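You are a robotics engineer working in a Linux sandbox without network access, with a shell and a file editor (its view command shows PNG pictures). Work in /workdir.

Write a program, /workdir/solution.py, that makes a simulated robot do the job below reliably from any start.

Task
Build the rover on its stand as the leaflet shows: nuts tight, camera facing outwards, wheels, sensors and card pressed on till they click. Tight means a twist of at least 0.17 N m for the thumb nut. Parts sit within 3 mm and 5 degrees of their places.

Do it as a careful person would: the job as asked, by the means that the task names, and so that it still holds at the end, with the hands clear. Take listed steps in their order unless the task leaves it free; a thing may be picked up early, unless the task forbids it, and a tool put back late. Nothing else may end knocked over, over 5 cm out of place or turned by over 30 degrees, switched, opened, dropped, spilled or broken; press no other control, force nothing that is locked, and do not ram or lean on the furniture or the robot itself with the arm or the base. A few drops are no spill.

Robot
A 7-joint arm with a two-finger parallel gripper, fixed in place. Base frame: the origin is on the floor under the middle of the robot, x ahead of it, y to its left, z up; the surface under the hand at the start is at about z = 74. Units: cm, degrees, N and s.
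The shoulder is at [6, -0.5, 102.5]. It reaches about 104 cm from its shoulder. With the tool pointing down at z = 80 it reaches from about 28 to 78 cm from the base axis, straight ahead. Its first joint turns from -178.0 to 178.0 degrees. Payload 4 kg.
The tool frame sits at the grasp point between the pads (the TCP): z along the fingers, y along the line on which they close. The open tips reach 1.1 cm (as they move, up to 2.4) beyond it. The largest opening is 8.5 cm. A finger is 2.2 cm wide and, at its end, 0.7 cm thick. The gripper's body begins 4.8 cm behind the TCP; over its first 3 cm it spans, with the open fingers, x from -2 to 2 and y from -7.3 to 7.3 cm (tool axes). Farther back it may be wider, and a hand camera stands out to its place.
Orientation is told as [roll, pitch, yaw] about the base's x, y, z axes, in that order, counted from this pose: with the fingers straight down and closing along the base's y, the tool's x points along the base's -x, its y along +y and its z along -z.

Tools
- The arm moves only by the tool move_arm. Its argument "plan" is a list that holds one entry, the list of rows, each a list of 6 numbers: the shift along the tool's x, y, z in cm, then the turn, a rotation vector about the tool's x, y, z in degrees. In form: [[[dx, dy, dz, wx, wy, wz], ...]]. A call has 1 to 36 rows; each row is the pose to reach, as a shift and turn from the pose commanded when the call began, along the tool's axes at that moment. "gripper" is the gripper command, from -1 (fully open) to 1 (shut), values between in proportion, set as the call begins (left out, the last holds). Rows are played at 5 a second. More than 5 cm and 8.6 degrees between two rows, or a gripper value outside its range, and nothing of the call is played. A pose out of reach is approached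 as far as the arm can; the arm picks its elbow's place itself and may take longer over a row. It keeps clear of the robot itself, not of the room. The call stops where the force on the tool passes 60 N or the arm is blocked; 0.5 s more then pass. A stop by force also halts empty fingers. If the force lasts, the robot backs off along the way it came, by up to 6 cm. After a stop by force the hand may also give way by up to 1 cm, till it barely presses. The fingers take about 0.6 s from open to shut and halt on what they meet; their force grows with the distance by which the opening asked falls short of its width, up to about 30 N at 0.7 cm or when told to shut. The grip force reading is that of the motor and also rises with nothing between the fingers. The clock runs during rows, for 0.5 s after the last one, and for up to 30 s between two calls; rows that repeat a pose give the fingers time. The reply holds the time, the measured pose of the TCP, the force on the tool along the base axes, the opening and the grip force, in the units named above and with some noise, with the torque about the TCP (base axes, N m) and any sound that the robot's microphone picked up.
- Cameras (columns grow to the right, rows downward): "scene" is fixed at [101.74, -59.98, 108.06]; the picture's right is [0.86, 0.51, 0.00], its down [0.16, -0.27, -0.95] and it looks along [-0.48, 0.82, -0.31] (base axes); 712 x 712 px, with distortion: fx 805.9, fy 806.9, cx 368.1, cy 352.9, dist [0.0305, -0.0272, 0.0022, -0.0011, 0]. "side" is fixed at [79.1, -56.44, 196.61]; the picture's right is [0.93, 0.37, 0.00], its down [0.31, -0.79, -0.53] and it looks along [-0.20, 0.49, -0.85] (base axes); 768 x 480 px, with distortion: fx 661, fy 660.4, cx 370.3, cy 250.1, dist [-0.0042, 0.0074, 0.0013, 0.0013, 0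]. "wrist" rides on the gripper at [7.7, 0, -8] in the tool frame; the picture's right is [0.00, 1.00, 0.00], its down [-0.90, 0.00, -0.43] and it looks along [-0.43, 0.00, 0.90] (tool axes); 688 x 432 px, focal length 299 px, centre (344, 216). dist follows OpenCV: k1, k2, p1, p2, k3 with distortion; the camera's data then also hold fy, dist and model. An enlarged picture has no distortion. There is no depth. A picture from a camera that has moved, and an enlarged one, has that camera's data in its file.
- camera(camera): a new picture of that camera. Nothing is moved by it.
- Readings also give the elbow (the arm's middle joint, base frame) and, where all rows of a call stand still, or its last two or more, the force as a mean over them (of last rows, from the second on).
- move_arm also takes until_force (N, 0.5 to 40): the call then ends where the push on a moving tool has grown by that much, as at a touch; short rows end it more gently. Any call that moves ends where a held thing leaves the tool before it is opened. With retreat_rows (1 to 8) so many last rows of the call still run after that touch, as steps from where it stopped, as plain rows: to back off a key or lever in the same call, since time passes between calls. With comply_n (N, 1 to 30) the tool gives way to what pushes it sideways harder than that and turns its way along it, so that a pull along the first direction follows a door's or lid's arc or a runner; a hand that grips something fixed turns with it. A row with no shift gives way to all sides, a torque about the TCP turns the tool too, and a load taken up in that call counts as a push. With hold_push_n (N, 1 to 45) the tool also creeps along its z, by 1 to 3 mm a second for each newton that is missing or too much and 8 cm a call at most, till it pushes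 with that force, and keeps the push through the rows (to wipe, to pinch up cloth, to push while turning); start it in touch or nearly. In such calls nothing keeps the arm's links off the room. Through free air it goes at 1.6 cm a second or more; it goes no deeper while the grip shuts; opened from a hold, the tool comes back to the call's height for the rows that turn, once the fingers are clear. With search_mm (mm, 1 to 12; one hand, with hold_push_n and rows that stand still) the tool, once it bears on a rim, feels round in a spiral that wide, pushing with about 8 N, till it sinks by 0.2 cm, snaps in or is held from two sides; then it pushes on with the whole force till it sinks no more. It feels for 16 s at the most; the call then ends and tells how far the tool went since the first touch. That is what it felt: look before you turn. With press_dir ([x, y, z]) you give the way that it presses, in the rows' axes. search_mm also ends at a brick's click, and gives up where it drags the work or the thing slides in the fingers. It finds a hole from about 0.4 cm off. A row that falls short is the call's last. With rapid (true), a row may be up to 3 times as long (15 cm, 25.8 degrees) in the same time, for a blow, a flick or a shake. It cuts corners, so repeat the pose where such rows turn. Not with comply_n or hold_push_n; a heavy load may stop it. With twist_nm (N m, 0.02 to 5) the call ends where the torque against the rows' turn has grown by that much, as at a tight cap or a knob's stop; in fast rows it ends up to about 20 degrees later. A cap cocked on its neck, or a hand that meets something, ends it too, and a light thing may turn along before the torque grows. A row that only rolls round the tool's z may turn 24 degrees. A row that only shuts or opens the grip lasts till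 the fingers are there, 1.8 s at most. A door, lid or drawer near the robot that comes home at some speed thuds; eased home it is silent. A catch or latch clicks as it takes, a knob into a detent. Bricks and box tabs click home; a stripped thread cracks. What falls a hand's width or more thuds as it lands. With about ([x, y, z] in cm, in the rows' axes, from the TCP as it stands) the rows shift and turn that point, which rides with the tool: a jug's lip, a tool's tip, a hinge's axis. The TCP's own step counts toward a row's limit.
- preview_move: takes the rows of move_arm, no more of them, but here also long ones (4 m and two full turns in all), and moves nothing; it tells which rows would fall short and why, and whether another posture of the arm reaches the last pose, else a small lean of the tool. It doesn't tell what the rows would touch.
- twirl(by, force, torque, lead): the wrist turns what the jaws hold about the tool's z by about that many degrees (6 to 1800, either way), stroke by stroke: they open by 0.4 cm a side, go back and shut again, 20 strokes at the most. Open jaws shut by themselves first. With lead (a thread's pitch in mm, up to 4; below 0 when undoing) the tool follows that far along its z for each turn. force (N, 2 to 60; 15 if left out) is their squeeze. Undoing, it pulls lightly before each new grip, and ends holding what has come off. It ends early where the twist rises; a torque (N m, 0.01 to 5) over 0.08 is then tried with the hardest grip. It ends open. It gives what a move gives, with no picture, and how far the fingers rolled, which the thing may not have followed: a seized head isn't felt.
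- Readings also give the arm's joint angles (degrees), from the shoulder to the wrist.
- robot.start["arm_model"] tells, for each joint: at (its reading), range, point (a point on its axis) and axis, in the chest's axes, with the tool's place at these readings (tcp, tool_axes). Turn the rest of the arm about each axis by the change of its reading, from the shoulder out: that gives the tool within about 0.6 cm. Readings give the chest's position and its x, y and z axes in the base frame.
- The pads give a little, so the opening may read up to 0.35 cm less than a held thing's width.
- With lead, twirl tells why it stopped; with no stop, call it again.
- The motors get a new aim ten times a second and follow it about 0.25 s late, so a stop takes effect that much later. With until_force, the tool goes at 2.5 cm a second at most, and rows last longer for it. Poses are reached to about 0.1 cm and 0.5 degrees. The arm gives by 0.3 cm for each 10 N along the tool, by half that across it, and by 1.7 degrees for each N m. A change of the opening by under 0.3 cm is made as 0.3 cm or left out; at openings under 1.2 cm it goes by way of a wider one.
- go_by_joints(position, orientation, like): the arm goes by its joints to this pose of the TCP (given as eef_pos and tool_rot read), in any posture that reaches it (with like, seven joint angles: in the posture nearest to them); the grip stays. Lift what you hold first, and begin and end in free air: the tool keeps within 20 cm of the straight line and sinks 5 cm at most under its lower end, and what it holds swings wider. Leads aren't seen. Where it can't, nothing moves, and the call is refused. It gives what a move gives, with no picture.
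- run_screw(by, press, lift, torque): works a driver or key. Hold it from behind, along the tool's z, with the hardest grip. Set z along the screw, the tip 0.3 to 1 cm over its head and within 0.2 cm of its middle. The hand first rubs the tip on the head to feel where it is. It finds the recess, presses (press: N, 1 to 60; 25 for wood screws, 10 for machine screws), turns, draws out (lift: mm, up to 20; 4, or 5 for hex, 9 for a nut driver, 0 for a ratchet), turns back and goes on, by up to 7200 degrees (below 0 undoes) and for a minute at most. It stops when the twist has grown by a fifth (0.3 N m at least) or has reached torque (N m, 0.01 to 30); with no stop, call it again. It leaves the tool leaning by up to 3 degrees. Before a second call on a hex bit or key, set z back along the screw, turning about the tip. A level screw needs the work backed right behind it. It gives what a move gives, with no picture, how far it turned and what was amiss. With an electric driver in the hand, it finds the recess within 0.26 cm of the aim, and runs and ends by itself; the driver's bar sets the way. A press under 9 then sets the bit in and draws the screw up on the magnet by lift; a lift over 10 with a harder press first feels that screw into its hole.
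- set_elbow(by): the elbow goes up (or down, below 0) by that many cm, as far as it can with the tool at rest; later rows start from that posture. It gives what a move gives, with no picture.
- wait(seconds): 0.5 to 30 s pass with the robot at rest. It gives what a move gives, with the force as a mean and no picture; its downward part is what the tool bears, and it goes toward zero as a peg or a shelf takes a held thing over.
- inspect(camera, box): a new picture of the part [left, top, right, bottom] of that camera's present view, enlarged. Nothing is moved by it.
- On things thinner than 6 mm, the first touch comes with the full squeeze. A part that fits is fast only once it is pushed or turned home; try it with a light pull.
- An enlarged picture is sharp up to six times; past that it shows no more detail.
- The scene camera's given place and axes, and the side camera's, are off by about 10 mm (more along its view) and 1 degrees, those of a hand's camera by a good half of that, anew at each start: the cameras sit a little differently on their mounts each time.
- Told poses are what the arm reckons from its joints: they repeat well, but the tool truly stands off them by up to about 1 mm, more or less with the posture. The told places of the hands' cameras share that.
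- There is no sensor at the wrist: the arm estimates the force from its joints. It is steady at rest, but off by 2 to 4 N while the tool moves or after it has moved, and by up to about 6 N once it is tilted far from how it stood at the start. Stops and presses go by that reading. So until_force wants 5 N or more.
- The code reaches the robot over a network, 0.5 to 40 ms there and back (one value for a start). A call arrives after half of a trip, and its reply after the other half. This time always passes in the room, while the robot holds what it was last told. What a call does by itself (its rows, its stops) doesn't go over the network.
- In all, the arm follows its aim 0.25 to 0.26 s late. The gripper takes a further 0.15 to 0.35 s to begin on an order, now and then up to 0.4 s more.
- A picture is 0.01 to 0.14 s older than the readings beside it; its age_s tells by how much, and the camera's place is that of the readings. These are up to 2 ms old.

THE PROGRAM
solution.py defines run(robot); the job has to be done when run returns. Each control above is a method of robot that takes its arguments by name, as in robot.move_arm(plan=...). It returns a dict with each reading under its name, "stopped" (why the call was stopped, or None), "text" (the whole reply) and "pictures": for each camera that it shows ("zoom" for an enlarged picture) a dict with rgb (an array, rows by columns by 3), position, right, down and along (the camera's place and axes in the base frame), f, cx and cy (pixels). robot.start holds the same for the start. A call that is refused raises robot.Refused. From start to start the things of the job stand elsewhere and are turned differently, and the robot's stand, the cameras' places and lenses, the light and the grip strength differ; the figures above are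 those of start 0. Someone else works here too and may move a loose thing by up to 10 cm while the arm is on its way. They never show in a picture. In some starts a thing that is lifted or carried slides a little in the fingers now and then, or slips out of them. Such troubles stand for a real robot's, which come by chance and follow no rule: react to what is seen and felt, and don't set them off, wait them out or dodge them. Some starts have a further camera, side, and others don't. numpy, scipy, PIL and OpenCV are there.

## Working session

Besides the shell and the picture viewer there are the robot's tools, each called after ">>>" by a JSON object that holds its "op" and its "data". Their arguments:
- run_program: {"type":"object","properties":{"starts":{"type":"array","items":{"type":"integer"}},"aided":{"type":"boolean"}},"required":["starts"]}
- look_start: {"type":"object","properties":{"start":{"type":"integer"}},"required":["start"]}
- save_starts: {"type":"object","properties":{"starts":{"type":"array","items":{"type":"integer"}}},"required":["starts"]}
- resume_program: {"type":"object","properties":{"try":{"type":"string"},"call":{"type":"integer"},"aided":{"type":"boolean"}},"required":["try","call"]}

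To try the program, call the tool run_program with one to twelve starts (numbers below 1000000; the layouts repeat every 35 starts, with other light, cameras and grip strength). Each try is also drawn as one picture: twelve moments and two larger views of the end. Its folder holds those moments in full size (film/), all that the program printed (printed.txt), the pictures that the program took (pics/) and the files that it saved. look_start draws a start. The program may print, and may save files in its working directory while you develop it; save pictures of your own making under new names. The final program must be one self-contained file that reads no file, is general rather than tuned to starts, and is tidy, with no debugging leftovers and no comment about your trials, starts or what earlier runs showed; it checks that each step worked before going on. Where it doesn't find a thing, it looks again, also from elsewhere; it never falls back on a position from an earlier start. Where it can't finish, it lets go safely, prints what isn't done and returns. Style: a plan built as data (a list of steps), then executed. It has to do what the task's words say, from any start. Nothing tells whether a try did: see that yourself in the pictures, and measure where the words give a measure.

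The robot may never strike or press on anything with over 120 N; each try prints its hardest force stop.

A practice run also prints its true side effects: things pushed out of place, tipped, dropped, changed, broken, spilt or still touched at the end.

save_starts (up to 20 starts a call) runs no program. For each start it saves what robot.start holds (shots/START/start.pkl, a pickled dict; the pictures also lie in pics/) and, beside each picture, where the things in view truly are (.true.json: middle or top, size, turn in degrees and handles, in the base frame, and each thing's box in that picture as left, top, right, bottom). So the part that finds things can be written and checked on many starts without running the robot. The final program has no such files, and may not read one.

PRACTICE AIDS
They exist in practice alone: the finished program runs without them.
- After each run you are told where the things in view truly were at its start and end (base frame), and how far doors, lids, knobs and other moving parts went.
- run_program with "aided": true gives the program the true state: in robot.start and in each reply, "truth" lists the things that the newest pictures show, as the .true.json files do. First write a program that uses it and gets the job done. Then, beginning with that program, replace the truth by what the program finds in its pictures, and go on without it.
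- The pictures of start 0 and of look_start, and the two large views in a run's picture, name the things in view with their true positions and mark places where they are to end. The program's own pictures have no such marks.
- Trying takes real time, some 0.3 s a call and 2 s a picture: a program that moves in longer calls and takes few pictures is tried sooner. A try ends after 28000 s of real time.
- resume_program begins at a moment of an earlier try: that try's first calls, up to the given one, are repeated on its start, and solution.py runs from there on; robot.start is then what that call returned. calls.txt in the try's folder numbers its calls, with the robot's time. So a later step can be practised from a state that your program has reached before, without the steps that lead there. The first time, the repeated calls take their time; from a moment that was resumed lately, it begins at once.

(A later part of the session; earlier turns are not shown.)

```bash
cd /workdir; cat src/30_vision.py src/35_search.py
```

```text
# ---------------------------------------------------------------- fitting models to pictures

TOLD_MOUNT = np.array([[0, -0.90256, -0.43056, 7.7], [1, 0, 0, 0], [0, -0.43056, 0.90256, -8], [0, 0, 0, 1]])


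class View:
    """A picture of the hand camera, the tool's pose for it and the camera's mount on the tool."""

    def __init__(self, picture, mount, cast=None):
        self.rgb = picture["rgb"]
        self.focal, self.centre = picture["f"], np.array([picture["cx"], picture["cy"]]) - 0.5
        self.size = np.array(self.rgb.shape[1::-1])
        told = shift(*picture["position"])
        told[:3, :3] = Rotation.from_matrix(np.c_[picture["right"], picture["down"], picture["along"]]).as_matrix()
        self.tool, self.mount = told @ inverse(TOLD_MOUNT), mount
        self.screens = []  # (shape, pose) of what may stand in the way of the sight
        tones = np.log(self.smoothed() + 30)
        vivid = 1.7 * tones - 0.7 * tones.mean(2, keepdims=True)
        self.slopes = [cv2.Sobel(vivid, cv2.CV_32F, dx, 1 - dx, scale=1 / 8) for dx in (1, 0)]
        self.grain = max(0.004, float(np.median(np.linalg.norm(self.slopes[0][::4, ::4], axis=2))))
        self.cast = cast or self.table_hue()

    def smoothed(self):
        return cv2.GaussianBlur(self.rgb.astype(np.float32), (0, 0), 0.8)

    def hues(self):
        """Warmth, greenness and brightness of each pixel."""
        red, green, blue = cv2.split(np.log(self.smoothed() + 8))
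        return red - blue, green - (red + blue) / 2, np.maximum(np.maximum(red, green), blue)

    def table_hue(self):
        """Warmth and greenness of the table, the warmest large bright surface; all colours are judged by it."""
        warm, green, bright = self.hues()
        lit = (bright > np.percentile(bright, 90) - 0.5) & (self.rgb.max(2) < 250)
        counts, warmths = np.histogram(warm[lit], np.arange(-0.3, 0.7, 0.02))
        beige = lit & (abs(warm - warmths[:-1][counts >= 0.3 * counts.max()].max()) < 0.06)
        return (float(np.median(warm[beige])), float(np.median(green[beige]))) if beige.any() else (0.2, 0.04)

    def colours(self):
        """For each of the kit's colours, the pixels that may have it."""
        warm, green, bright = self.hues()
        warm, green, bright = warm - self.cast[0], green - self.cast[1], bright - np.percentile(bright, 80)
        grey = (warm > -0.4) & (warm < -0.06) & (abs(green + 0.03) < 0.07)
        dark = (bright < -0.95) & (abs(warm + 0.1) < 0.6) & (green < 0.12) | grey & (bright < -0.3)
        return np.stack([
            warm < -0.38,
            (green < -0.13) & (warm > 0.1),
            (warm > 0.5) & (green > -0.1) & (green < 0.17 * warm),
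            (warm > 0.15) & (green > 0.1) & (green > 0.19 * warm) & (green < 0.8 * warm),
            (green > 0.1) & (green > warm + 0.1),
            dark,
            grey & (bright > -0.85),
            grey | dark,
            (warm > 0.1) & (warm < 0.65) & (abs(green) < 0.2 * warm) & (bright > -0.9),
            (abs(warm) < 0.075) & (abs(green) < 0.04) & (bright > -0.85),
            (abs(warm) < 0.4) & (abs(green + 0.05) < 0.1) & (bright > -1.3),
        ])

    def ridges(self):
        """For eight directions across an edge, how clearly each pixel lies on such an edge, from 0 to 255."""
        by_x, by_y = self.slopes
        xx, xy, yy = (by_x * by_x).sum(2), (by_x * by_y).sum(2), (by_y * by_y).sum(2)
        angles = np.arange(8, dtype=np.float32) * np.float32(np.pi / 8)
        steep = [np.sqrt(abs(xx * c * c + 2 * xy * c * s + yy * s * s)) for c, s in zip(np.cos(angles), np.sin(angles))]
        clears = (np.maximum(steep[k] - 1.5 * steep[k - 4] - self.grain, 0) for k in range(8))
        return np.stack([(255 * clear / (clear + 4 * self.grain + 0.016)).astype(np.uint8) for clear in clears])

    @functools.lru_cache(maxsize=3)
    def widened_ridges(self, radius):
        square = np.ones((2 * radius + 1,) * 2, np.uint8)
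        return np.stack([cv2.blur(cv2.dilate(ridge, square), (radius | 1,) * 2) for ridge in self.ridges])

    @property
    def camera(self):
        return self.tool @ self.mount

    def pixels(self, seen):
        """Pixels of points that are told in the camera's frame."""
        return self.centre + self.focal * seen[..., :2] / np.maximum(seen[..., 2:], 0.5)

    def project(self, points):
        return self.pixels(carry(inverse(self.camera), points))

    def on_level(self, pixels, height):
        """Where the rays of the pixels meet a level plane."""
        flat = (np.asarray(pixels, float) - self.centre) / self.focal
        rays = np.concatenate([flat, np.ones_like(flat[..., :1])], -1) @ self.camera[:3, :3].T
        return self.camera[:3, 3] + rays * (height - self.camera[2, 3]) / np.minimum(rays[..., 2:], -0.05)

    def holds(self, pixels, border=2):
        return ((pixels > border) & (pixels < self.size - 1 - border)).all(-1)

    def sees(self, shape, pose, points):
        """Which of the shape's own points are in the picture and not hidden."""
        eye, placed = self.camera[:3, 3], carry(pose, points)
        seen = self.holds(self.project(placed))
        seen[seen] = ~shape.hides(points[seen], carry(inverse(pose), eye))
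        for screen, screen_pose in self.screens:
            back = inverse(screen_pose)
            seen[seen] = ~screen.hides(carry(back, placed[seen]), carry(back, eye), margin=0.04)
        return seen

    def edges_of(self, shape, pose, most=700):
        edges = shape.edges
        sight = unit(carry(inverse(pose), self.camera[:3, 3]) - edges[:, :3])
        first, second = (edges[:, 6:9] * sight).sum(1), (edges[:, 9:12] * sight).sum(1)
        edges = thinned(edges[np.where(edges[:, 12] > 0, first * second < 0, np.maximum(first, second) > 0.1)], most)
        return edges[self.sees(shape, pose, edges[:, :3])]

    def faces_of(self, shape, pose, most=300):
        faces = shape.faces
        sight = unit(carry(inverse(pose), self.camera[:3, 3]) - faces[:, :3])
        faces = thinned(faces[(faces[:, 3:6] * sight).sum(1) > 0.35], most)
        return faces[self.sees(shape, pose, faces[:, :3] + 0.05 * faces[:, 3:6])]

    def outline(self, edges, pose):
        """Pixels of edge samples and the picture's directions across them."""
        pixels = self.project(carry(pose, edges[:, :3]))
        along = unit(self.project(carry(pose, edges[:, :3] + 0.01 * edges[:, 3:6])) - pixels)
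        return pixels, along[:, ::-1] * (1, -1)


def thinned(rows, most):
    return rows if len(rows) <= most else rows[np.linspace(0, len(rows) - 1, most).astype(int)]


def sampled(image, pixels):
    grid = pixels.astype(np.float32)
    return cv2.remap(image, grid[..., 0], grid[..., 1], cv2.INTER_LINEAR, borderMode=cv2.BORDER_REPLICATE)


class EdgeMatch:
    """For each visible edge sample of a posed shape, the picture's edges within reach of it."""

    def __init__(self, view, shape, pose, reach):
        self.view, self.edges = view, view.edges_of(shape, pose)
        if not len(self.edges):
            self.edges = shape.edges[:1] * np.r_[np.ones(13), 0]
        self.scale = view.focal / max(3.0, carry(inverse(view.camera) @ pose, shape.middle)[2])
        self.origins, self.across = view.outline(self.edges, pose)
        span = int(np.clip(reach * self.scale, 3, 40)) + 1
        steps = np.arange(-span, span + 1)
        line = self.origins[:, None] + steps[:, None] * self.across[:, None]
        aside = 1.3 * (self.across[:, ::-1] * (1, -1))[:, None]
        by_x, by_y = (sum(sampled(slope, line + k * aside) for k in (-1, 0, 1)) / 3 for slope in view.slopes)
        cos, sin = self.across[:, :1, None], self.across[:, 1:, None]
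        steep = np.linalg.norm(by_x * cos + by_y * sin, axis=2)
        askew = np.linalg.norm(by_x * sin - by_y * cos, axis=2)[:, 1:-1]
        before, here, after = steep[:, :-2], steep[:, 1:-1], steep[:, 2:]
        clear = np.maximum(here - 1.5 * askew - view.grain, 0) * ((here >= before) & (here > after))
        places = steps[1:-1] + np.clip((after - before) / (2 * (2 * here - before - after) + 1e-9), -0.5, 0.5)
        best = np.argsort(-clear, axis=1)[:, :3]
        clear = np.take_along_axis(clear, best, 1)
        self.places = np.take_along_axis(places, best, 1)
        self.strengths = clear / (clear + 2 * view.grain + 0.008)

    def offsets(self, in_camera):
        """How far the samples have moved across their edges, for a pose told in the camera's frame."""
        return ((self.view.pixels(carry(in_camera, self.edges[:, :3])) - self.origins) * self.across).sum(1)

    def gaps(self, offsets, tolerance):
        """The way to each sample's likeliest edge, in pixels, and the trust in it."""
        gaps = self.places - offsets[:, None]
        trust = self.strengths * np.exp(-0.5 * (gaps / max(0.9, tolerance * self.scale)) ** 2)
        pick = np.arange(len(gaps)), trust.argmax(1)
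        return gaps[pick], trust[pick] * self.edges[:, 13]


def adjust(matches, in_cameras, values, spreads, tolerances):
    """Robust least squares over values, expected near zero; in_cameras(values) gives each match's pose."""
    def offsets(at):
        return [match.offsets(pose) for match, pose in zip(matches, in_cameras(at))]

    prior = np.diag(1 / np.square(spreads))
    base = np.concatenate(offsets(values))
    rates = np.stack([(np.concatenate(offsets(values + step)) - base) / 1e-3
                      for step in 1e-3 * np.eye(len(values))], 1)
    for tolerance in tolerances:
        gaps, trust = np.concatenate([match.gaps(now, tolerance) for match, now in zip(matches, offsets(values))], 1)
        weighted = rates.T * trust * 0.1
        values = values + np.linalg.solve(weighted @ rates + prior, weighted @ gaps - prior @ values)
    return values


LYING = (3, 3, 0.003, 0.02, 0.02, 30)  # spreads of a pose's six values
FREE = (3, 3, 3, 30, 30, 30)
SEATED = (0.1, 0.1, 0.03, 0.02, 0.02, 0.3)
GRIPPED = (0.3, 0.1, 0.002, 0.1, 0.1, 1)  # these two in the tool's frame
SLIDING = (1, 0.1, 1, 1, 10, 3)


def fit(views, shape, pose, spreads=LYING, reaches=(0.4, 0.2, 0.08)):
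    """The pose near the given one whose edges agree best with the pictures."""
    centred, back = pose @ shift(*shape.middle), shift(*-shape.middle)
    cameras = [inverse(view.camera) for view in views]
    step = np.zeros(6)
    for reach in reaches:
        matches = [EdgeMatch(view, shape, nudged(centred, step) @ back, reach) for view in views]
        step = adjust(matches, lambda at: [camera @ nudged(centred, at) @ back for camera in cameras],
                      step, spreads, reach * np.array([0.6, 0.6, 0.45, 0.35, 0.25, 0.25]))
    return nudged(centred, step) @ back


def edge_score(view, shape, pose, tolerance=0.04):
    """From 0 to 1: how much of the shape's visible outline the picture shows."""
    match = EdgeMatch(view, shape, pose, 2 * tolerance)
    trust = match.gaps(np.zeros(len(match.edges)), tolerance)[1]
    return float(trust.sum() / (match.edges[:, 13].sum() + 3))


# ---------------------------------------------------------------- finding things

def looked_up(maps, which, pixels):
    columns, rows = np.moveaxis(np.rint(pixels).astype(int), -1, 0)
    return maps[which, rows.clip(0, maps.shape[1] - 1), columns.clip(0, maps.shape[2] - 1)]


def colour_score(view, shape, pose):
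    """From 0 to 1: how far the shape's visible faces have their colours in the picture."""
    faces = view.faces_of(shape, pose)
    colours = faces[:, 6].astype(int)
    weights = np.bincount(colours)[colours] ** -0.5
    hits = looked_up(view.colours, colours, view.project(carry(pose, faces[:, :3])))
    return float(weights @ hits / (weights.sum() + 0.1))


def shown(view, thing):
    """The share of the thing that lies within the picture."""
    return float(view.holds(view.project(carry(thing.pose, thinned(thing.shape.cloud, 100)))).mean())


def in_sight(view, thing, others=()):
    """The share of the thing that lies within the picture, hidden neither by its screens nor by the others."""
    points, eye = thinned(thing.cloud, 60), view.camera[:3, 3]
    screens = view.screens + [(other.shape, other.pose) for other in others]
    hidden = [shape.hides(carry(inverse(pose), points), carry(inverse(pose), eye)) for shape, pose in screens]
    return float(np.mean(view.holds(view.project(points)) & ~np.any(hidden, 0)))


def likeness(views, thing):
    """From 0 to 1: how much the pictures look like the thing."""
    shares = np.array([shown(view, thing) for view in views]) ** 2
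    scores = [edge_score(view, thing.shape, thing.pose) * colour_score(view, thing.shape, thing.pose) if share else 0
              for view, share in zip(views, shares)]
    return float(shares @ scores / (shares.sum() + 0.01))


def refitted(views, thing, usual=LYING, unusual=FREE):
    """The thing as the pictures show it; it is given the unusual freedom only if that fits clearly better."""
    tries = [Thing(thing.kind, fit(views, thing.shape, thing.pose, usual, (0.6, 0.3, 0.15, 0.07)))]
    tries += [Thing(thing.kind, fit(views, thing.shape, tries[0].pose, unusual, (reach, 0.3, 0.15, 0.07)))
              for reach in (0.3, 0.7) if unusual]
    scores = [likeness(views, guess) for guess in tries]
    best = int(np.argmax(np.array(scores) - 0.08 * (np.arange(len(tries)) > 0)))
    pose = tries[best].pose
    if len(thing.kind.symmetries) > 4:
        pose = pose @ turn(Z * -step_between(np.eye(4), inverse(thing.pose) @ pose)[5])
    return pose, scores[best]


def coarse_mask(view, mask, level, known, allowed):
    """The mask at a quarter of its size, where it shows neither known things nor forbidden places; and its pixels."""
    mask = cv2.resize(mask.astype(np.float32), None, fx=0.25, fy=0.25, interpolation=cv2.INTER_AREA)
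    pixels = 4 * np.indices(mask.shape[::-1]).T + 1.5
    for shape, pose in [(thing.shape, thing.pose) for thing in known] + view.screens:
        for piece in shape.pieces:
            corners = np.rint(view.project(carry(pose, piece)) / 4 - 0.4).astype(np.int32)
            cv2.fillConvexPoly(mask, cv2.convexHull(corners), 0)
    return mask * allowed(view.on_level(pixels.reshape(-1, 2), level)).reshape(mask.shape), pixels


def largest_patch(mask):
    """The border of the mask's largest solid patch."""
    mask = cv2.morphologyEx((mask > 0.5).astype(np.uint8), cv2.MORPH_OPEN, np.ones((5, 5)))
    borders = cv2.findContours(mask, cv2.RETR_EXTERNAL, cv2.CHAIN_APPROX_NONE)[0]
    return max(borders, key=cv2.contourArea)[:, 0] if borders else np.zeros((0, 2), int)


def table_in(views, level):
    """A tall box over the table top, if that shows."""
    rim = np.vstack([view.on_level(largest_patch(view.colours[TABLE]), level) for view in views])
    if not len(rim):
        return None
    return Shape(500).prism(cv2.boxPoints(cv2.minAreaRect(rim[:, :2].astype(np.float32))), -500, 500, TABLE)


def find_leaflet(view, level, allowed):
    """The leaflet, if it shows: the largest patch that covers the table, with its straight foot in front."""
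    mask, pixels = coarse_mask(view, ~view.colours[TABLE], level, [], allowed)
    columns, rows = largest_patch(mask).T
    if not len(rows):
        return []
    border, feet = view.on_level(pixels[rows, columns], level), []
    for yaw in heading(border.mean(0)) + np.arange(-50, 50):
        frame = shift(*border.mean(0)) @ turn(Z * yaw)
        back, aside, _ = carry(inverse(frame), border).T
        feet += [(aside[abs(back - depth) < 0.7], frame @ shift(depth)) for depth in back[back < 0][::3]]
    aside, frame = max(feet, key=lambda foot: len(foot[0]))
    guesses = [Thing(LEAFLET, fit([view], LEAFLET.shape, frame @ shift(y=np.median(aside) + y), LYING, (2, 1, 0.5)))
               for y in (-6, -3, 0, 3, 6)]
    best = max(guesses, key=lambda guess: likeness([view], guess))
    best.score = likeness([view], best)
    return [best] if likeness([view], best) > 0.15 else []


def seeds(view, kind, level, known, allowed):
    """Places over the level where the picture has much of the kind's colour, with how much."""
    height = level + 1.3 * min(kind.shape.middle[2], 2)
    scale = view.focal / norm(view.on_level(view.size / 2, height) - view.camera[:3, 3]) / 4
    mask, pixels = coarse_mask(view, view.colours[kind.colour], level, known, allowed)
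    radius = kind.shape.radius * scale
    mask, around = (cv2.GaussianBlur(mask, (0, 0), k * radius, borderType=cv2.BORDER_CONSTANT) for k in (0.25, 1.5))
    mask *= 1 - 0.6 * around
    for _ in range(12):
        _, most, _, pixel = cv2.minMaxLoc(mask)
        if most > 0.2:
            cv2.circle(mask, pixel, int(0.9 * radius) + 1, 0, -1)
            yield most, view, view.on_level(pixels[pixel[::-1]], height)


def rough_scores(view, edges, faces, pose, width, pixels_of):
    """How well a shape's samples suit the picture to within so many pixels, at each place that pixels_of gives."""
    across = view.outline(edges, pose)[1]
    ways = np.rint(np.arctan2(across[:, 1], across[:, 0]) * 8 / np.pi).astype(int) % 8
    by_edges = looked_up(view.widened_ridges(round(width)), ways, pixels_of(carry(pose, edges[:, :3])))
    by_colour = looked_up(view.colours, faces[:, 6].astype(int), pixels_of(carry(pose, faces[:, :3])))
    return by_edges @ edges[:, 13] / (255 * edges[:, 13].sum()) * by_colour.mean(1)


def matches_near(view, kind, up, spot, level, most=3):
    """The likeliest resting poses round a spot, by trying a grid of places and turns."""
    shape, pitch = kind.shape, kind.shape.radius / 9
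    grid = np.c_[np.mgrid[-6:7, -6:7].reshape(2, -1).T * pitch, np.zeros(169)]
    width = 0.6 * pitch * view.focal / norm(spot - view.camera[:3, 3])
    repeats = sum(np.allclose(symmetry[:3, :3] @ up, up) for symmetry in kind.symmetries)
    found = []
    for yaw in range(0, 360 // repeats, 15 if repeats > 4 else 10):
        pose = shift(*spot[:2], level) @ turn(Z * yaw) @ kind.resting(up)
        edges, faces = view.edges_of(shape, pose, 160), view.faces_of(shape, pose, 90)
        if len(edges) >= 10 and len(faces) >= 3:
            scores = rough_scores(view, edges, faces, pose, width, lambda points: view.project(points + grid[:, None]))
            found.append((scores.max(), yaw, shift(*grid[scores.argmax()]) @ pose))
    chosen = []
    for score, yaw, pose in sorted(found, key=lambda entry: -entry[0]):
        if score > 0.2 and all(abs(wrapped((yaw - other) * repeats)) > 25 * repeats for other, _ in chosen):
            chosen.append((yaw, pose))
    reaches = np.geomspace(1.5 * pitch, max(0.15, 0.2 * pitch), 3)
    return [Thing(kind, fit([view], shape, pose, LYING, reaches)) for _, pose in chosen[:most]]


def clashes(thing, others):
    """Whether the thing would share its room with one of the others."""
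    points = carry(thing.pose, thinned(thing.shape.cloud, 150))
    return any(norm(thing.middle - other.middle) < thing.shape.radius + other.shape.radius
               and np.mean([other.distance(points - Z * drop) < 0.15 for drop in (0, 0.5, 1, 2)], 1).max() > 0.25
               for other in others)


def search(views, kind, count, level, known, allowed, ups, least):
    """Up to count things of a kind, at allowed places and apart from the known things; the likeliest first."""
    spots = [seed for view in views for seed in seeds(view, kind, level, known, allowed)]
    scored, found = [], []
    for _, view, spot in sorted(spots, key=lambda seed: -seed[0])[:14 + 6 * count]:
        for thing in (thing for up in ups for thing in matches_near(view, kind, up, spot, level)):
            if likeness([view], thing) > 0.7 * least and allowed(thing.middle[None])[0]:
                others = [other for other in views if other is view or shown(other, thing) > 0.7]
                scores = [likeness([other], Thing(kind, fit([other], kind.shape, thing.pose))) for other in others]
                scored.append((np.mean(scores) * max(shown(other, thing) for other in others) ** 0.3, thing))
    for score, thing in sorted(scored, key=lambda entry: -entry[0]):
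        if score > least and len(found) < count and not clashes(thing, known + found):
            thing.score = score
            found.append(thing)
    return found


def glimpses(view, kind, height, known):
    """Rough poses at about that height, any way up, in which the picture may show a new thing; with their scores."""
    shape, eye, middle = kind.shape, view.camera[:3, 3], view.on_level(view.size / 2, height)
    explained = np.zeros(view.rgb.shape[:2], np.uint8)
    for thing in known:
        columns, rows = np.rint(view.outline(view.edges_of(thing.shape, thing.pose, 3000), thing.pose)[0]).astype(int).T
        explained[rows, columns] = 1
    view = copy.copy(view)
    view.screens, view.ridges = [], view.ridges * (1 - cv2.dilate(explained, np.ones((5, 5))))
    pitch = shape.radius / 8 * view.focal / norm(middle - eye)
    spots = np.mgrid[:view.size[0]:pitch, :view.size[1]:pitch].reshape(2, -1).T
    promise = np.stack([cv2.blur(np.float32(mask), (round(9 * pitch),) * 2)
                        for mask in (view.colours[kind.colour], view.ridges.max(0) > 100)])
    promise = looked_up(promise, 0, spots).clip(0, 0.3) * looked_up(promise, 1, spots)
    offsets = spots[np.argsort(-promise)[:min(600, np.count_nonzero(promise > 0.003))]] - view.size / 2
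    for aspect in kind.aspects if len(offsets) else ():
        facing = turn(swing(aspect, eye - middle)) @ shift(*-shape.middle)
        poses = [shift(*middle) @ turn(unit(eye - middle) * angle) @ facing for angle in range(0, 360, 12)]
        edges, faces = view.edges_of(shape, poses[0], 110), view.faces_of(shape, poses[0], 50)
        scores = np.array([rough_scores(view, edges, faces, pose, 0.7 * pitch,
                                        lambda points: view.project(points) + offsets[:, None]) for pose in poses])
        for best in np.argsort(-scores.max(1))[:3]:
            place = view.on_level(view.size / 2 + offsets[scores[best].argmax()], height)
            yield scores[best].max(), shift(*eye) @ turn(swing(middle - eye, place - eye)) @ shift(*-eye) @ poses[best]


def rests(thing, level, known):
    """Whether the thing lies on the table or on known things, without sinking into them."""
    clearance = min([thing.cloud[:, 2].min() - level] + [other.distance(thing.cloud).min() for other in known]
                    + [thing.distance(np.vstack([other.cloud, other.middle])).min()
                       for other in known if other.kind is thing.kind])
    return -0.3 < clearance < 0.5


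def find_tumbled(views, kind, level, known, least=0.3):
    """A thing of the kind that may lean on others or lie on them, if the pictures show one."""
    screened = [copy.copy(view) for view in views]
    for view in screened:
        view.screens = view.screens + [(thing.shape, thing.pose) for thing in known if shown(view, thing)]
    found = []
    for view in views:
        rough = [glimpse for height in (1.5, 5.5, 9.5) for glimpse in glimpses(view, kind, level + height, known)]
        reaches = np.geomspace(0.25 * kind.shape.radius, 0.12, 4)
        guesses = [Thing(kind, fit([view], kind.shape, pose, FREE, reaches))
                   for _, pose in sorted(rough, key=lambda glimpse: -glimpse[0])[:60]]
        for guess in sorted(guesses, key=lambda guess: -likeness([view], guess))[:8]:
            others = [other for other in screened if shown(other, guess) > 0.5] or [view]
            ray = unit(guess.middle - view.camera[:3, 3])
            tries = [Thing(kind, fit(others, kind.shape, shift(*ray * depth) @ guess.pose, FREE, (0.6, 0.3, 0.2, 0.1)))
                     for depth in (-1.5, 0, 1.5)]
            found += [(likeness(others, thing), thing) for thing in tries if rests(thing, level, known)]
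        found.sort(key=lambda entry: -entry[0])
        if found and found[0][0] > least + 0.15:
            break
    return [thing for score, thing in found[:1] if score > least]
```

```bash
cd /workdir; cat src/40_arm.py src/50_bench.py
```

```text
# ---------------------------------------------------------------- the arm

POINTING_DOWN = np.diag([-1.0, 1.0, -1.0, 1.0])
FULL_OPENING = 8.5
STEEPEST = 62  # the most that the tool leans


class Trouble(Exception):
    """Something did not go as planned; it may be tried again."""


class Arm:
    """Moves the tool to poses of the base frame, and takes the hand camera's pictures."""

    def __init__(self, robot):
        self.robot, self.reply = robot, robot.start
        joints = np.array(robot.start["arm_model"]["point"])
        self.shoulder = np.r_[joints[0, :2], joints[1, 2]] + robot.start["chest position"]
        self.upper_arm, self.forearm = norm(joints[3] - joints[1]), norm(joints[5] - joints[3])
        self.hand = norm(joints[5] - robot.start["arm_model"]["tcp"])
        self.whole_picture = robot.start["pictures"]["wrist"]
        self.mount, self.cast = TOLD_MOUNT, None
        self.bias = np.zeros(3)  # the tool's place as the pictures tell it, less its reading
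        self.aim = self.pose
        self.twist = self.polar(self.pose)[3]
        self.clicks = 0

    @property
    def pose(self):
        pose = shift(*(self.reply["eef_pos"] + self.bias))
        pose[:3, :3] = Rotation.from_euler("xyz", self.reply["tool_rot"], degrees=True).as_matrix()
        return pose @ POINTING_DOWN

    @property
    def opening(self):
        return self.reply["grip_width"]

    def polar(self, pose):
        """Radius, bearing and height about the shoulder, the wrist's twist, and the tool's lean."""
        out, lean = pose[:3, 3] - self.shoulder, swing(-Z, pose[:3, 2])
        bearing = heading(out)
        twist = wrapped(heading((turn(-lean) @ pose)[:3, 0]) - bearing)
        return np.r_[norm(out[:2]), bearing, pose[2, 3], twist, carry(turn(-Z * bearing), lean)[:2]]

    def from_polar(self, radius, bearing, height, twist=0.0, lean_left=0.0, lean_in=0.0):
        return (shift(*self.shoulder[:2], height) @ turn(Z * bearing) @ shift(radius)
                @ turn((lean_left, lean_in, 0)) @ turn(Z * (twist + 180)) @ POINTING_DOWN)

    def slack(self, pose):
        """About how many cm the pose lies inside what the arm reaches with its elbow up."""
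        wrist = pose[:3, 3] - self.hand * pose[:3, 2] - self.shoulder
        span = norm(wrist)
        slack = min(self.upper_arm + self.forearm - 0.8 - span, span - 27)
        if slack < 0:
            return slack
        along = (span ** 2 + self.upper_arm ** 2 - self.forearm ** 2) / (2 * span)
        upward = unit(Z - wrist * wrist[2] / span ** 2)
        elbow = along * wrist / span + np.sqrt(self.upper_arm ** 2 - along ** 2) * upward
        return min(slack, (110 - angle_between(wrist - elbow, pose[:3, 2])) / 3)

    def call(self, control, aim=None, **arguments):
        """Runs a control of the robot and keeps track of the pose that it is told to hold."""
        try:
            self.reply = getattr(self.robot, control)(**arguments)
        except self.robot.Refused as refusal:
            raise Trouble(f"{control} was refused: {refusal}") from refusal
        self.aim = self.pose if aim is None or self.reply["stopped"] else aim
        distance, angle = apart(self.pose, self.aim)
        if (distance > 0.2 or angle > 1) and "until_force" not in arguments and norm(self.reply["contact_force"]) < 8:
            self.aim = self.pose
        self.twist += wrapped(self.polar(self.aim)[3] - self.twist)
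        self.clicks += any(sound in str(self.reply.get("heard")) for sound in ("snap", "click"))
        return self.reply

    def follow(self, poses, opening=None, **options):
        """Plays the poses as rows; tells whether the last one was reached."""
        if opening is not None:
            options["gripper"] = float(np.clip(1 - 2 * opening / FULL_OPENING, -1, 1))
        for first in range(0, len(poses), 20):
            chunk, back = poses[first:first + 20], inverse(self.aim)
            rows = [step_between(np.eye(4), back @ pose).tolist() for pose in chunk]
            self.call("move_arm", chunk[-1], plan=[rows], **options)
            distance, angle = apart(self.pose, chunk[-1])
            if self.reply["stopped"] or distance > 0.8 or angle > 3:
                return False
        return True

    def line(self, goal, pace=3.0, settle=0, **options):
        """Goes straight to the goal, by at most pace cm a row."""
        step = step_between(self.aim, goal)
        count = int(max(norm(step[:3]) / pace, norm(step[3:]) / 7)) + 1
        return self.follow([nudged(self.aim, step * min(1, (k + 1) / count)) for k in range(count + settle)], **options)

    def push(self, goal, pace, force):
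        """Goes towards the goal till the push has grown by the force, and ends without pressing."""
        self.line(goal, pace, until_force=force)
        if not self.reply["stopped"] and apart(self.pose, self.aim)[0] > 0.2:
            self.follow([self.pose] * 2)

    def trim(self, goal, within, way=np.zeros(3)):
        """Takes out the little by which the tool stands off the goal; along the way it doesn't matter."""
        for _ in range(2):
            error = step_between(self.pose, goal)
            if norm(error[:3] - way * (way @ error[:3])) < within and norm(error[3:]) < 0.6:
                break
            self.follow([nudged(self.aim, 0.6 * error)] * 2)
        if apart(self.pose, goal)[0] < 0.2:
            self.aim = goal

    def arc(self, start, goal, pace):
        """Poses on a way round the shoulder that keeps the wrist's twist within its range."""
        first, last = self.polar(start), self.polar(goal)
        first[3] = self.twist + wrapped(first[3] - self.twist)
        if abs(last[3]) > 165 and abs(first[3] - last[3]) > 300:
            last[3] -= 360 * np.sign(last[3])
        fine = [self.from_polar(*values) for values in np.linspace(first, last, 21)]
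        count = int(20 * np.max([np.divide(apart(*pair), (pace, 7.5)) for pair in zip(fine, fine[1:])])) + 1
        return [self.from_polar(*values) for values in np.linspace(first, last, count + 1)[1:]]

    def unwind(self, goal):
        """Goes to the goal by the joints, into the posture with the elbow upright."""
        _, bearing, _, twist, *_ = self.polar(goal)
        angles = Rotation.from_matrix((goal @ POINTING_DOWN)[:3, :3]).as_euler("xyz", degrees=True)
        self.call("go_by_joints", goal, position=(goal[:3, 3] - self.bias).tolist(), orientation=angles.tolist(),
                  like=[bearing, 15, 0, 90, 0, 60, twist])
        self.twist = self.polar(self.aim)[3]

    def grip(self, opening):
        self.follow([self.aim] * 3, opening)

    def look(self, points=None, margin=1.0):
        """A picture, enlarged to the given points and a margin round them."""
        if points is None:
            picture = self.robot.camera(camera="wrist")["pictures"]["wrist"]
        else:
            whole = self.whole_picture
            size = np.array(whole["rgb"].shape[1::-1])
            seen = carry(inverse(self.pose @ self.mount), points)
            depths = np.maximum(seen[:, 2:], 4)
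            low, high = ((whole["f"] * (seen[:, :2] + side * margin) / depths + (whole["cx"], whole["cy"]))
                         .clip(0, size) for side in BOTH)
            low, high = low.min(0), high.max(0)
            half = size / 2 * np.clip(((high - low) / size).max(), 0.2, 1)
            middle = ((low + high) / 2).clip(half, size - half)
            box = np.r_[middle - half, middle + half].round().astype(int).tolist()
            picture = self.robot.inspect(camera="wrist", box=box)["pictures"]["zoom"]
        view = View(picture, self.mount, self.cast)
        drift = view.tool[:3, 3] - self.pose[:3, 3]
        self.bias, self.aim = self.bias + drift, shift(*drift) @ self.aim
        view.screens.append((hand_shape(round(self.opening, 1), whole=False), view.tool))
        return view


# ---------------------------------------------------------------- the bench

class Bench:
    """Knows what stands where, and moves the hand about without touching it."""

    def __init__(self, arm):
        self.arm, self.level, self.table = arm, 74.0, None
        self.things = []
        self.phantoms = []  # things that a closer look did not bear out
        self.held, self.in_hand = None, None  # the thing in the fingers, and its pose in the tool's frame

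    def all(self, kind):
        return [thing for thing in self.things if thing.kind is kind]

    def missing(self):
        return [kind for kind in KINDS if kind.grips and len(self.all(kind)) < kind.count]

    def others(self, *left_out):
        return [thing for thing in self.things if thing is not self.held and thing not in left_out]

    def cloud(self, *left_out):
        return np.vstack([np.zeros((0, 3))] + [thing.cloud for thing in self.others(*left_out)])

    def on_table(self, points):
        """Which points are over the table, and neither at the leaflet's foot nor behind it."""
        inside = self.table.distance(points * (1, 1, 0)) < -0.7
        for leaflet in self.all(LEAFLET):
            back, aside, _ = carry(inverse(leaflet.pose), points).T
            inside &= (back < -0.7) | (abs(aside) > 21.8)
        return inside

    # ---- moving about

    def is_free(self, tool, cloud, margin):
        bodies = [(hand_shape(round(self.arm.opening, 1)), tool)]
        bodies += [(self.held.shape, tool @ self.in_hand)] if self.held else []
        return all(min(lowest(*body) - self.level, gap(*body, cloud, margin + 1)) > margin for body in bodies)

    def travel(self, goal, margin=1.2):
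        """Goes up, across and down to the goal, no higher than is needed."""
        arm, cloud = self.arm, self.cloud()
        for rise, sink in sorted(itertools.product((0, 1.5, 3, 5, 7, 10, 13, 17, 22, 30), repeat=2), key=sum):
            way = [shift(z=rise) @ arm.aim]
            way += arm.arc(way[0], shift(z=sink) @ goal, 2.2 if self.held else 4)
            halves = [nudged(a, step_between(a, b) / 2) for a, b in zip(way, way[1:])]
            if all(arm.slack(pose) > -0.7 and self.is_free(pose, cloud, margin) for pose in way[::-1] + halves):
                break
        else:
            raise Trouble("there is no free way")
        if not ((not rise or arm.line(way[0])) and arm.follow(way[1:] + way[-1:])
                and (not sink or arm.line(goal, 1.5, settle=1))):
            raise Trouble(f"the arm did not arrive: {arm.reply['stopped']}")

    def viewpoint(self, spot, distance, twist=0, slant=0):
        """A pose from which the hand camera has a clear sight of the spot, or at least points at it."""
        arm, cloud, blind = self.arm, self.cloud(), []
        screens = [thing for thing in self.others() if thing.distance(spot[None])[0] > 0.5]
        choices = itertools.product((0, 3, 6, 10, 15), (0, -15, 15, -30, -45, -55), (0, 90, -90, 180))
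        for more, lean, turned in sorted(choices, key=lambda choice: np.abs(choice) @ (1 / 3, 1 / 15, 1 / 50)):
            tool = arm.from_polar(0, heading(spot - arm.shoulder), 0, twist + turned, 0, lean) @ turn(-Y * slant)
            tool[:3, 3] = spot - tool[:3, :3] @ (5.8 - 0.24 * (distance + more), 0, distance + more)
            if angle_between(tool[:3, 2], -Z) < STEEPEST and arm.slack(tool) > 1 and self.is_free(tool, cloud, 2):
                if not any(thing.hides(spot[None], (tool @ arm.mount)[:3, 3])[0] for thing in screens):
                    return tool
                blind.append(tool)
        if not blind:
            raise Trouble("there is no place to look from")
        return blind[0]

    def look(self, points=None, margin=1.0, at=()):
        """A picture for measuring the things in at; all others may stand in their way."""
        view = self.arm.look(points, margin)
        if self.held:
            self.held.pose = view.tool @ self.in_hand
        view.screens += [(thing.shape, thing.pose) for thing in self.things
                         if at and thing not in at and shown(view, thing)]
        return view

    def study(self, spot, radius, at=()):
        """Close pictures of a spot from three sides."""
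        views = []
        for twist, slant in ((-90, 22), (0, 5), (90, 22)):
            self.travel(self.viewpoint(spot, 7 + radius, twist, slant))
            views.append(self.look(spot[None], radius, at))
        return views

    def measure(self, thing, views, unusual=FREE):
        """Brings the thing's pose up to date; tells how much the pictures look like it."""
        pose, score = refitted(views, thing, unusual=unusual)
        sunk = self.level - lowest(thing.shape, pose)
        if sunk > 0.08:
            pose, score = refitted(views, Thing(thing.kind, shift(z=sunk) @ pose), unusual=None)
        thing.pose = pose
        return score

    # ---- finding things

    def find_table(self):
        """Looks from high up, first towards what the hand sees of the table and then towards the table's middle."""
        arm, views = self.arm, []
        patch = table_in([arm.look()], self.level)
        bearing = heading((patch.middle if patch else arm.pose[:3, 3]) - arm.shoulder)
        for _ in range(7):
            try:
                arm.unwind(arm.from_polar(42, bearing, self.level + 44, 0, 0, -38))
            except Trouble:
                bearing += 6
                continue
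            arm.cast = None
            arm.grip(FULL_OPENING)
            views.append(arm.look())
            self.table, arm.cast = table_in(views, self.level), views[-1].cast
            bearing, before = heading(self.table.middle - arm.shoulder) if self.table else bearing + 50, bearing
            if abs(bearing - before) < 6 + 2 * len(views):
                return views[-1]
        raise Trouble("the table was not found")

    def add_from(self, views, kinds, any_way_up=False, least=0.25):
        for kind in kinds:
            missing = kind.count - len(self.all(kind))
            if missing:
                ups = kind.ups if any_way_up or kind in (LIDAR, CAMERA) else kind.ups[:1]
                known = self.others() + [phantom for phantom in self.phantoms if phantom.kind is kind]
                self.things += search(views, kind, missing, self.level, known, self.on_table, ups, least)

    def add_tumbled(self, views):
        for kind in self.missing():
            self.things += find_tumbled(views, kind, self.level, self.others())

    def review(self, view):
        """Brings the loose things that the picture shows up to date; those that are gone are looked for in it."""
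        for thing in [thing for thing in self.others() if not thing.fitted and thing.kind is not LEAFLET]:
            if in_sight(view, thing, self.others(thing)) > 0.75 and self.measure(thing, [view], None) < 0.2:
                self.things.remove(thing)
        self.add_from([view], KINDS, True, 0.32)

    def seek(self, spot):
        """Looks for missing parts round the spot, then on the rover, and then all over the table."""
        for place, twist in ((spot, 0), (self.all(STAND)[0].middle, 170)):
            if self.missing():
                self.travel(self.viewpoint(place, 20, twist))
                self.arm.grip(FULL_OPENING)
                self.review(self.look())
            if self.missing():
                views = self.study(place + 2 * Z, 11)
                self.add_from(views, self.missing(), True, 0.32)
                self.add_tumbled(views)
        for offset in (0, 12):
            if self.missing():
                views = self.fan(offset)
                self.add_from(views, KINDS, True)
                self.add_tumbled(views)
                self.phantoms = []

    def calibrate(self):
        """Finds the camera's true mount, and the stand's exact pose, from views all round the stand."""
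        arm, stand, matches = self.arm, self.all(STAND)[0], []
        top = carry(stand.pose, (0, 0, 3))
        for twist, lean in ((0, 0), (-90, 0), (-90, 40), (-170, 0), (90, 0), (90, -40)):
            tool = arm.from_polar(0, heading(top - arm.shoulder), 0, twist, lean)
            tool[:3, 3] = top - tool[:3, :3] @ (1.5, 0, 13 if lean else 9)
            self.travel(tool)
            view = self.look(stand.cloud, 1.5)
            poses = [fit([view], stand.shape, guess.pose, FREE, (1, 0.6, 0.4, 0.2, 0.1)) for z in range(-2, 3)
                     for guess in matches_near(view, STAND, Z, stand.middle, self.level + z, most=1)]
            scores = [edge_score(view, stand.shape, pose) for pose in poses]
            if scores and max(scores) > 0.45:
                matches.append(EdgeMatch(view, stand.shape, poses[int(np.argmax(scores))], 0.08))
        if len(matches) < 5:
            raise Trouble("the stand could not be measured")
        values = adjust(matches, lambda at: [inverse(match.view.tool @ nudged(TOLD_MOUNT, at[:6]))
                                             @ nudged(stand.pose, at[6:]) for match in matches],
                        np.zeros(12), (1, 1, 1, 1, 1, 1, 3, 3, 1, 0.05, 0.05, 9), np.geomspace(3, 0.04, 12))
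        arm.mount, stand.pose = nudged(TOLD_MOUNT, values[:6]), nudged(stand.pose, values[6:])
        self.level, stand.fitted = stand.pose[2, 3], True

    def fan(self, offset=0):
        """Pictures of all the table that is within reach."""
        arm, views = self.arm, []
        ahead = heading(self.table.middle - arm.shoulder) + offset
        for radius, aside, lean in ((57, -15, -33), (57, -46, -33), (42, -40, -8), (42, 0, -8), (42, 40, -8),
                                    (57, 46, -33), (57, 15, -33)):
            self.travel(arm.from_polar(radius, ahead + aside, self.level + 35, 0, 0, lean))
            views.append(self.look(carry(arm.pose, [(14, 0, 30), (-18, 0, 30)]), 0))
        return views

    def survey(self):
        """Finds the table, the leaflet, the stand and the parts."""
        view = self.find_table()
        self.things = find_leaflet(view, self.level, self.on_table)
        self.add_from([view], [STAND])
        if not self.all(STAND):
            self.add_from(self.fan(), [STAND])
        if not self.all(STAND):
            raise Trouble("the stand was not found")
        self.calibrate()
        view.mount, self.things = self.arm.mount, self.all(STAND)
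        self.things += find_leaflet(view, self.level, self.on_table)
        for offset, least in ((0, 0.3), (12, 0.3), (-12, 0.22)):
            views = self.fan(offset)
            self.table = table_in([view, *views], self.level)
            self.add_from(views, KINDS, offset != 0, least)
            if not self.missing():
                return
```

```bash
cd /workdir; cat src/60_hand.py
```

```text
# ---------------------------------------------------------------- taking things up and putting them down

def around(cloud, thing):
    """The points that a hand at the thing might meet."""
    offsets = cloud - thing.middle
    return cloud[np.linalg.norm(offsets[:, :2], axis=1) < thing.shape.radius + 9 + 3 * offsets[:, 2]]


class Handler(Bench):
    """Chooses grips, takes things up, and puts them down for another grip."""

    def __init__(self, arm):
        super().__init__(arm)
        self.grip, self.width = None, 0.0  # the latest grip, and the opening that was read in it
        self.mishaps = []  # poses of the tool in which a grip has failed

    # ---- choosing a grip

    def strain(self, tool, grip, cloud, steepest=STEEPEST):
        """How awkward it is to grip or let go with the tool there; infinite if it can't be done."""
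        lean = angle_between(tool[:3, 2], -Z)
        if lean > steepest or lowest(hand_shape(grip.width), tool) < self.level + 0.06:
            return np.inf
        hand, out = hand_shape(round(grip.width + 0.8, 1)), grip.way_out(tool)
        slack, room = min(self.arm.slack(tool), self.arm.slack(shift(z=5) @ tool)), 1
        for back in (0, 1.2, 3):
            room = gap(hand, shift(*out * back) @ tool, cloud, room) if slack > 0 else 0
            if room < 0.05:
                return np.inf
        headroom = gap(WRIST, tool, cloud, 4) - 0.5
        if headroom <= 0:
            return np.inf
        failures = sum(np.less(apart(tool, mishap), (1.5, 20)).all() for mishap in self.mishaps)
        return ((lean / 30) ** 2 + 0.3 * (self.arm.polar(tool)[3] / 180) ** 2 + max(0, 3 - slack) / 2
                + 0.4 / room + 2 / headroom + 10 * failures)

    def strains(self, kind, poses, cloud, steepest=STEEPEST):
        """The strain for each pose (rows) and each of the kind's grips (columns)."""
        near = around(cloud, Thing(kind, poses[0]))
        return np.array([[self.strain(pose @ grip.tool, grip, near, steepest) for grip in kind.grips]
                         for pose in poses])

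    def least_strain(self, thing):
        return self.strains(thing.kind, thing.kind.alike(thing.pose), self.cloud(thing)).min()

    def makeshift(self, thing, limit):
        """The best grip from any side, if its strain is under the limit."""
        kind, cloud, best = thing.kind, around(self.cloud(thing), thing), None
        for shallowness, grip in zip(np.linspace(0, 6, len(kind.makeshifts)), kind.makeshifts):
            for symmetry in kind.symmetries if shallowness + 1 < limit else ():
                strain = shallowness + self.strain(thing.pose @ symmetry @ grip.tool, grip, cloud)
                if strain < limit:
                    best, limit = Grip(symmetry @ grip.tool, grip.width, head_on=True), strain
        return best

    def free_spot(self, thing):
        """A place on the table within easy reach and far from everything but the thing."""
        ahead = heading(self.table.middle - self.arm.shoulder)
        spots = np.array([self.arm.from_polar(radius, ahead + aside, self.level)[:3, 3]
                          for radius in range(40, 68, 3) for aside in range(-60, 61, 3)])
        cloud = thinned(self.cloud(thing), 3000)
        room = np.minimum([np.linalg.norm(cloud - spot, axis=1).min() for spot in spots],
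                          -self.table.distance(spots * (1, 1, 0)))
        way = np.linalg.norm(spots - thing.middle, axis=1)
        return spots[np.argmax(np.minimum(room, thing.shape.radius + 7) - 0.03 * way)]

    def resting_poses(self, thing):
        spot = self.free_spot(thing)
        return [shift(*spot) @ yaw @ thing.kind.resting(up) for up in thing.kind.ups for yaw in spins(8)]

    def route(self, thing, at_goal):
        """The grip to take, and the pose to put the thing down in if no one grip takes it to its goal.

        at_goal holds the strain of each grip there. The thing is given that of its like poses which the grip is for.
        """
        kind, cloud = thing.kind, self.cloud(thing)
        here = self.strains(kind, kind.alike(thing.pose), cloud)
        onward, stops = at_goal[None], [None]
        if (here + at_goal).min() > 12:
            stops += self.resting_poses(thing)
            taking, leaving = (np.array([self.strains(kind, kind.alike(shift(z=drop) @ stop), cloud).min(0)
                                         for stop in stops[1:]]) for drop in (0, 0.5))
            for _ in range(3):
                further = (taking[:, None] + onward).min((1, 2))
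                onward = np.vstack([at_goal, np.minimum(taking, leaving + 8) + further[:, None] + 8])
        total = here[:, None] + onward
        if np.isinf(total.min()):
            raise Trouble(f"no grip takes the {kind.name} to its goal")
        like, stop, grip = np.unravel_index(total.argmin(), total.shape)
        thing.pose = kind.alike(thing.pose)[like]
        return kind.grips[grip], stops[stop]

    # ---- gripping and letting go

    def move(self, goal, pace, **options):
        if not self.arm.line(goal, pace, **options):
            raise Trouble(f"the arm did not arrive: {self.arm.reply['stopped']}")

    def clearance(self, thing, grip, tool):
        """How far the tool has to go out of the grip till the fingers are clear of the thing."""
        out = grip.way_out(tool)
        return (thing.cloud @ out).max() - lowest(hand_shape(grip.width), tool, out)

    def grasp(self, thing, grip, views):
        """Goes to the thing, looks at it once more and closes the fingers on it."""
        arm, tool, expected = self.arm, thing.pose @ grip.tool, thing.pose
        out, clearance = grip.way_out(tool), self.clearance(thing, grip, tool)
        arm.grip(grip.width + 0.8)
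        self.travel(shift(*out * (clearance + 1.4)) @ tool)
        view = self.look(thing.cloud, 1.2, [thing])
        self.measure(thing, views + [view])
        if likeness([view], thing) < 0.2 * min(1, 2 * in_sight(view, thing)) or apart(thing.pose, expected)[0] > 1:
            raise Trouble(f"the {thing.kind.name} is not where it was")
        tool = thing.pose @ grip.tool
        outside = shift(*out * (clearance + 0.7)) @ tool
        arm.line(outside, 1)
        if arm.line(tool, 0.35, until_force=6):
            arm.trim(tool, 0.1)
            self.in_hand = inverse(arm.pose) @ thing.pose
            self.in_hand[1, 3] = inverse(grip.tool)[1, 3]
            arm.grip(max(0, grip.width - 1.1))
            if -0.5 < arm.opening - grip.width < 0.25:
                self.held, self.grip, self.width = thing, grip, arm.opening
                return
            arm.grip(grip.width + 0.8)
        self.mishaps.append(tool)
        arm.line(outside, 0.7)
        raise Trouble(f"the fingers did not get hold of the {thing.kind.name}")

    def pick(self, thing, grip, views):
        """Grips the thing and lifts it; from under something else it is drawn out sideways."""
        self.grasp(thing, grip, views)
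        cloud, back = around(self.cloud(), thing), -self.arm.aim[:3, 2]
        lifts = 1.8 * Z, 4 * back, 4 * unit(back * (1, 1, 0.1))
        gaps = [[gap(thing.shape, shift(*lift * share) @ thing.pose, cloud) for share in (0.3, 0.6, 1, 1.5, 2)]
                for lift in lifts]
        self.move(shift(*lifts[np.min(gaps, 1).clip(max=-0.2).argmax()]) @ self.arm.aim, 0.6)

    def is_holding(self):
        return self.held is not None and self.arm.opening > self.width - 0.45

    def check_hold(self):
        if not self.is_holding():
            raise Trouble(f"the {self.held.kind.name} slipped out")

    def check_grasp(self):
        """Measures how the held thing sits in the fingers; tells whether it could be made out."""
        self.check_hold()
        thing = Thing(self.held.kind, self.in_hand)
        view = copy.copy(self.look(carry(self.arm.pose, thing.cloud), 0.8))
        view.tool, view.screens = np.eye(4), [(view.screens[0][0], np.eye(4))]
        pose, score = refitted([view], thing, GRIPPED, SLIDING)
        for x, z, tilt in itertools.product((0, -0.6, 0.6), (0, 0.6), (0, -20, 20)) if score < 0.35 else ():
            guess = nudged(turn(Y * tilt) @ self.in_hand, (x, 0, z, 0, 0, 0))
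            other, other_score = refitted([view], Thing(thing.kind, guess), SLIDING, None)
            if other_score > score + 0.08:
                pose, score = other, other_score
        if score > 0.25:
            self.in_hand = pose
        return score > 0.25

    def let_go(self):
        self.held.pose, self.held = self.arm.pose @ self.in_hand, None
        self.arm.grip(self.width + 0.9)

    def lift_off(self, thing):
        """Takes the open fingers clear of the thing."""
        tool = self.arm.aim
        self.move(shift(*self.grip.way_out(tool) * (self.clearance(thing, self.grip, tool) + 2)) @ tool, 0.7)

    def put_down(self, poses):
        """Sets the held thing down in the handiest of the resting poses, the early ones for choice."""
        thing, cloud, back = self.held, self.cloud(), inverse(self.in_hand)
        choices = [(min(self.strain(shift(z=drop) @ like @ back, self.grip, cloud) + 15 * drop for drop in (0.5, 2))
                    + 0.1 * rank, (like @ back)[2, 2], like)
                   for rank, pose in enumerate(poses) for like in thing.kind.alike(pose)]
        pose = min(choices, key=lambda choice: choice[:2])[2]
        self.travel(shift(z=2 + max(0, self.level - lowest(hand_shape(self.grip.width), pose @ back))) @ pose @ back)
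        doubt = 0.05 if self.check_grasp() else 1
        tool = pose @ inverse(self.in_hand)
        tool = shift(z=max(0, self.level + 0.15 - lowest(hand_shape(self.grip.width), tool))) @ tool
        self.move(shift(z=0.4 + doubt) @ tool, 0.5)
        self.arm.push(shift(z=-doubt) @ tool, 0.15, 5)
        self.let_go()
        self.lift_off(thing)
        thing.pose = pose

    def empty_hand(self):
        """Sets down what the hand still holds; a thing that has left it is forgotten."""
        if self.is_holding():
            self.put_down(self.resting_poses(self.held))
        elif self.held:
            self.things.remove(self.held)
            self.let_go()
            self.arm.line(shift(z=8) @ self.arm.aim, 1)

    # ---- taking things

    def examine(self, thing):
        """Close pictures of the thing, which is measured by them; none if it or a neighbour has gone."""
        self.travel(self.viewpoint(thing.middle, 8 + thing.shape.radius))
        self.arm.grip(FULL_OPENING)
        missing = self.missing()
        self.review(self.look())
        if thing in self.things and set(self.missing()) <= set(missing):
            views = [self.look(thing.cloud, 1.2, [thing])]
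            if self.measure(thing, views) > 0.38 and thing.kind.is_resting(shift(z=-self.level) @ thing.pose):
                return views
            views += self.study(thing.middle, thing.shape.radius + 2, [thing])
            if self.measure(thing, views) < 0.45:
                guesses = [thing] + find_tumbled(views, thing.kind, self.level, self.others(thing))
                thing.pose = max(guesses, key=lambda guess: likeness(views, guess)).pose
            if likeness(views, thing) > 0.24:
                return views
            self.things.remove(thing)
            self.phantoms.append(thing)
        self.seek(thing.middle)
        return []

    def take(self, thing, at_goal):
        """Takes the thing up, or does what has to come first; tells whether it is held in a grip for its goal."""
        views = self.examine(thing)
        if not views:
            return False
        strain = self.least_strain(thing)
        makeshift = self.makeshift(thing, strain - 6) if strain > 10 else None
        if makeshift:
            self.pick(thing, makeshift, views)
            self.put_down(self.resting_poses(thing))
        elif np.isinf(strain):
            self.set_aside(self.hindrance(thing))
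        else:
            grip, stop = self.route(thing, at_goal)
            self.pick(thing, grip, views)
            if stop is not None:
                self.put_down([stop])
        return self.held is thing

    def hindrance(self, thing):
        """The nearest loose part that can be taken away from beside the thing."""
        for other in sorted(self.others(thing), key=lambda other: other.distance(thing.cloud).min())[:3]:
            if other.kind.grips and not other.fitted and other.distance(thing.cloud).min() < 4:
                if np.isfinite(self.least_strain(other)):
                    return other
        raise Trouble(f"the {thing.kind.name} can't be gripped where it lies")

    def set_aside(self, thing):
        """Takes the thing to a free place."""
        stops = self.resting_poses(thing)[:8]
        if self.take(thing, self.strains(thing.kind, stops, self.cloud(thing)).min(0)):
            self.put_down(stops)
```

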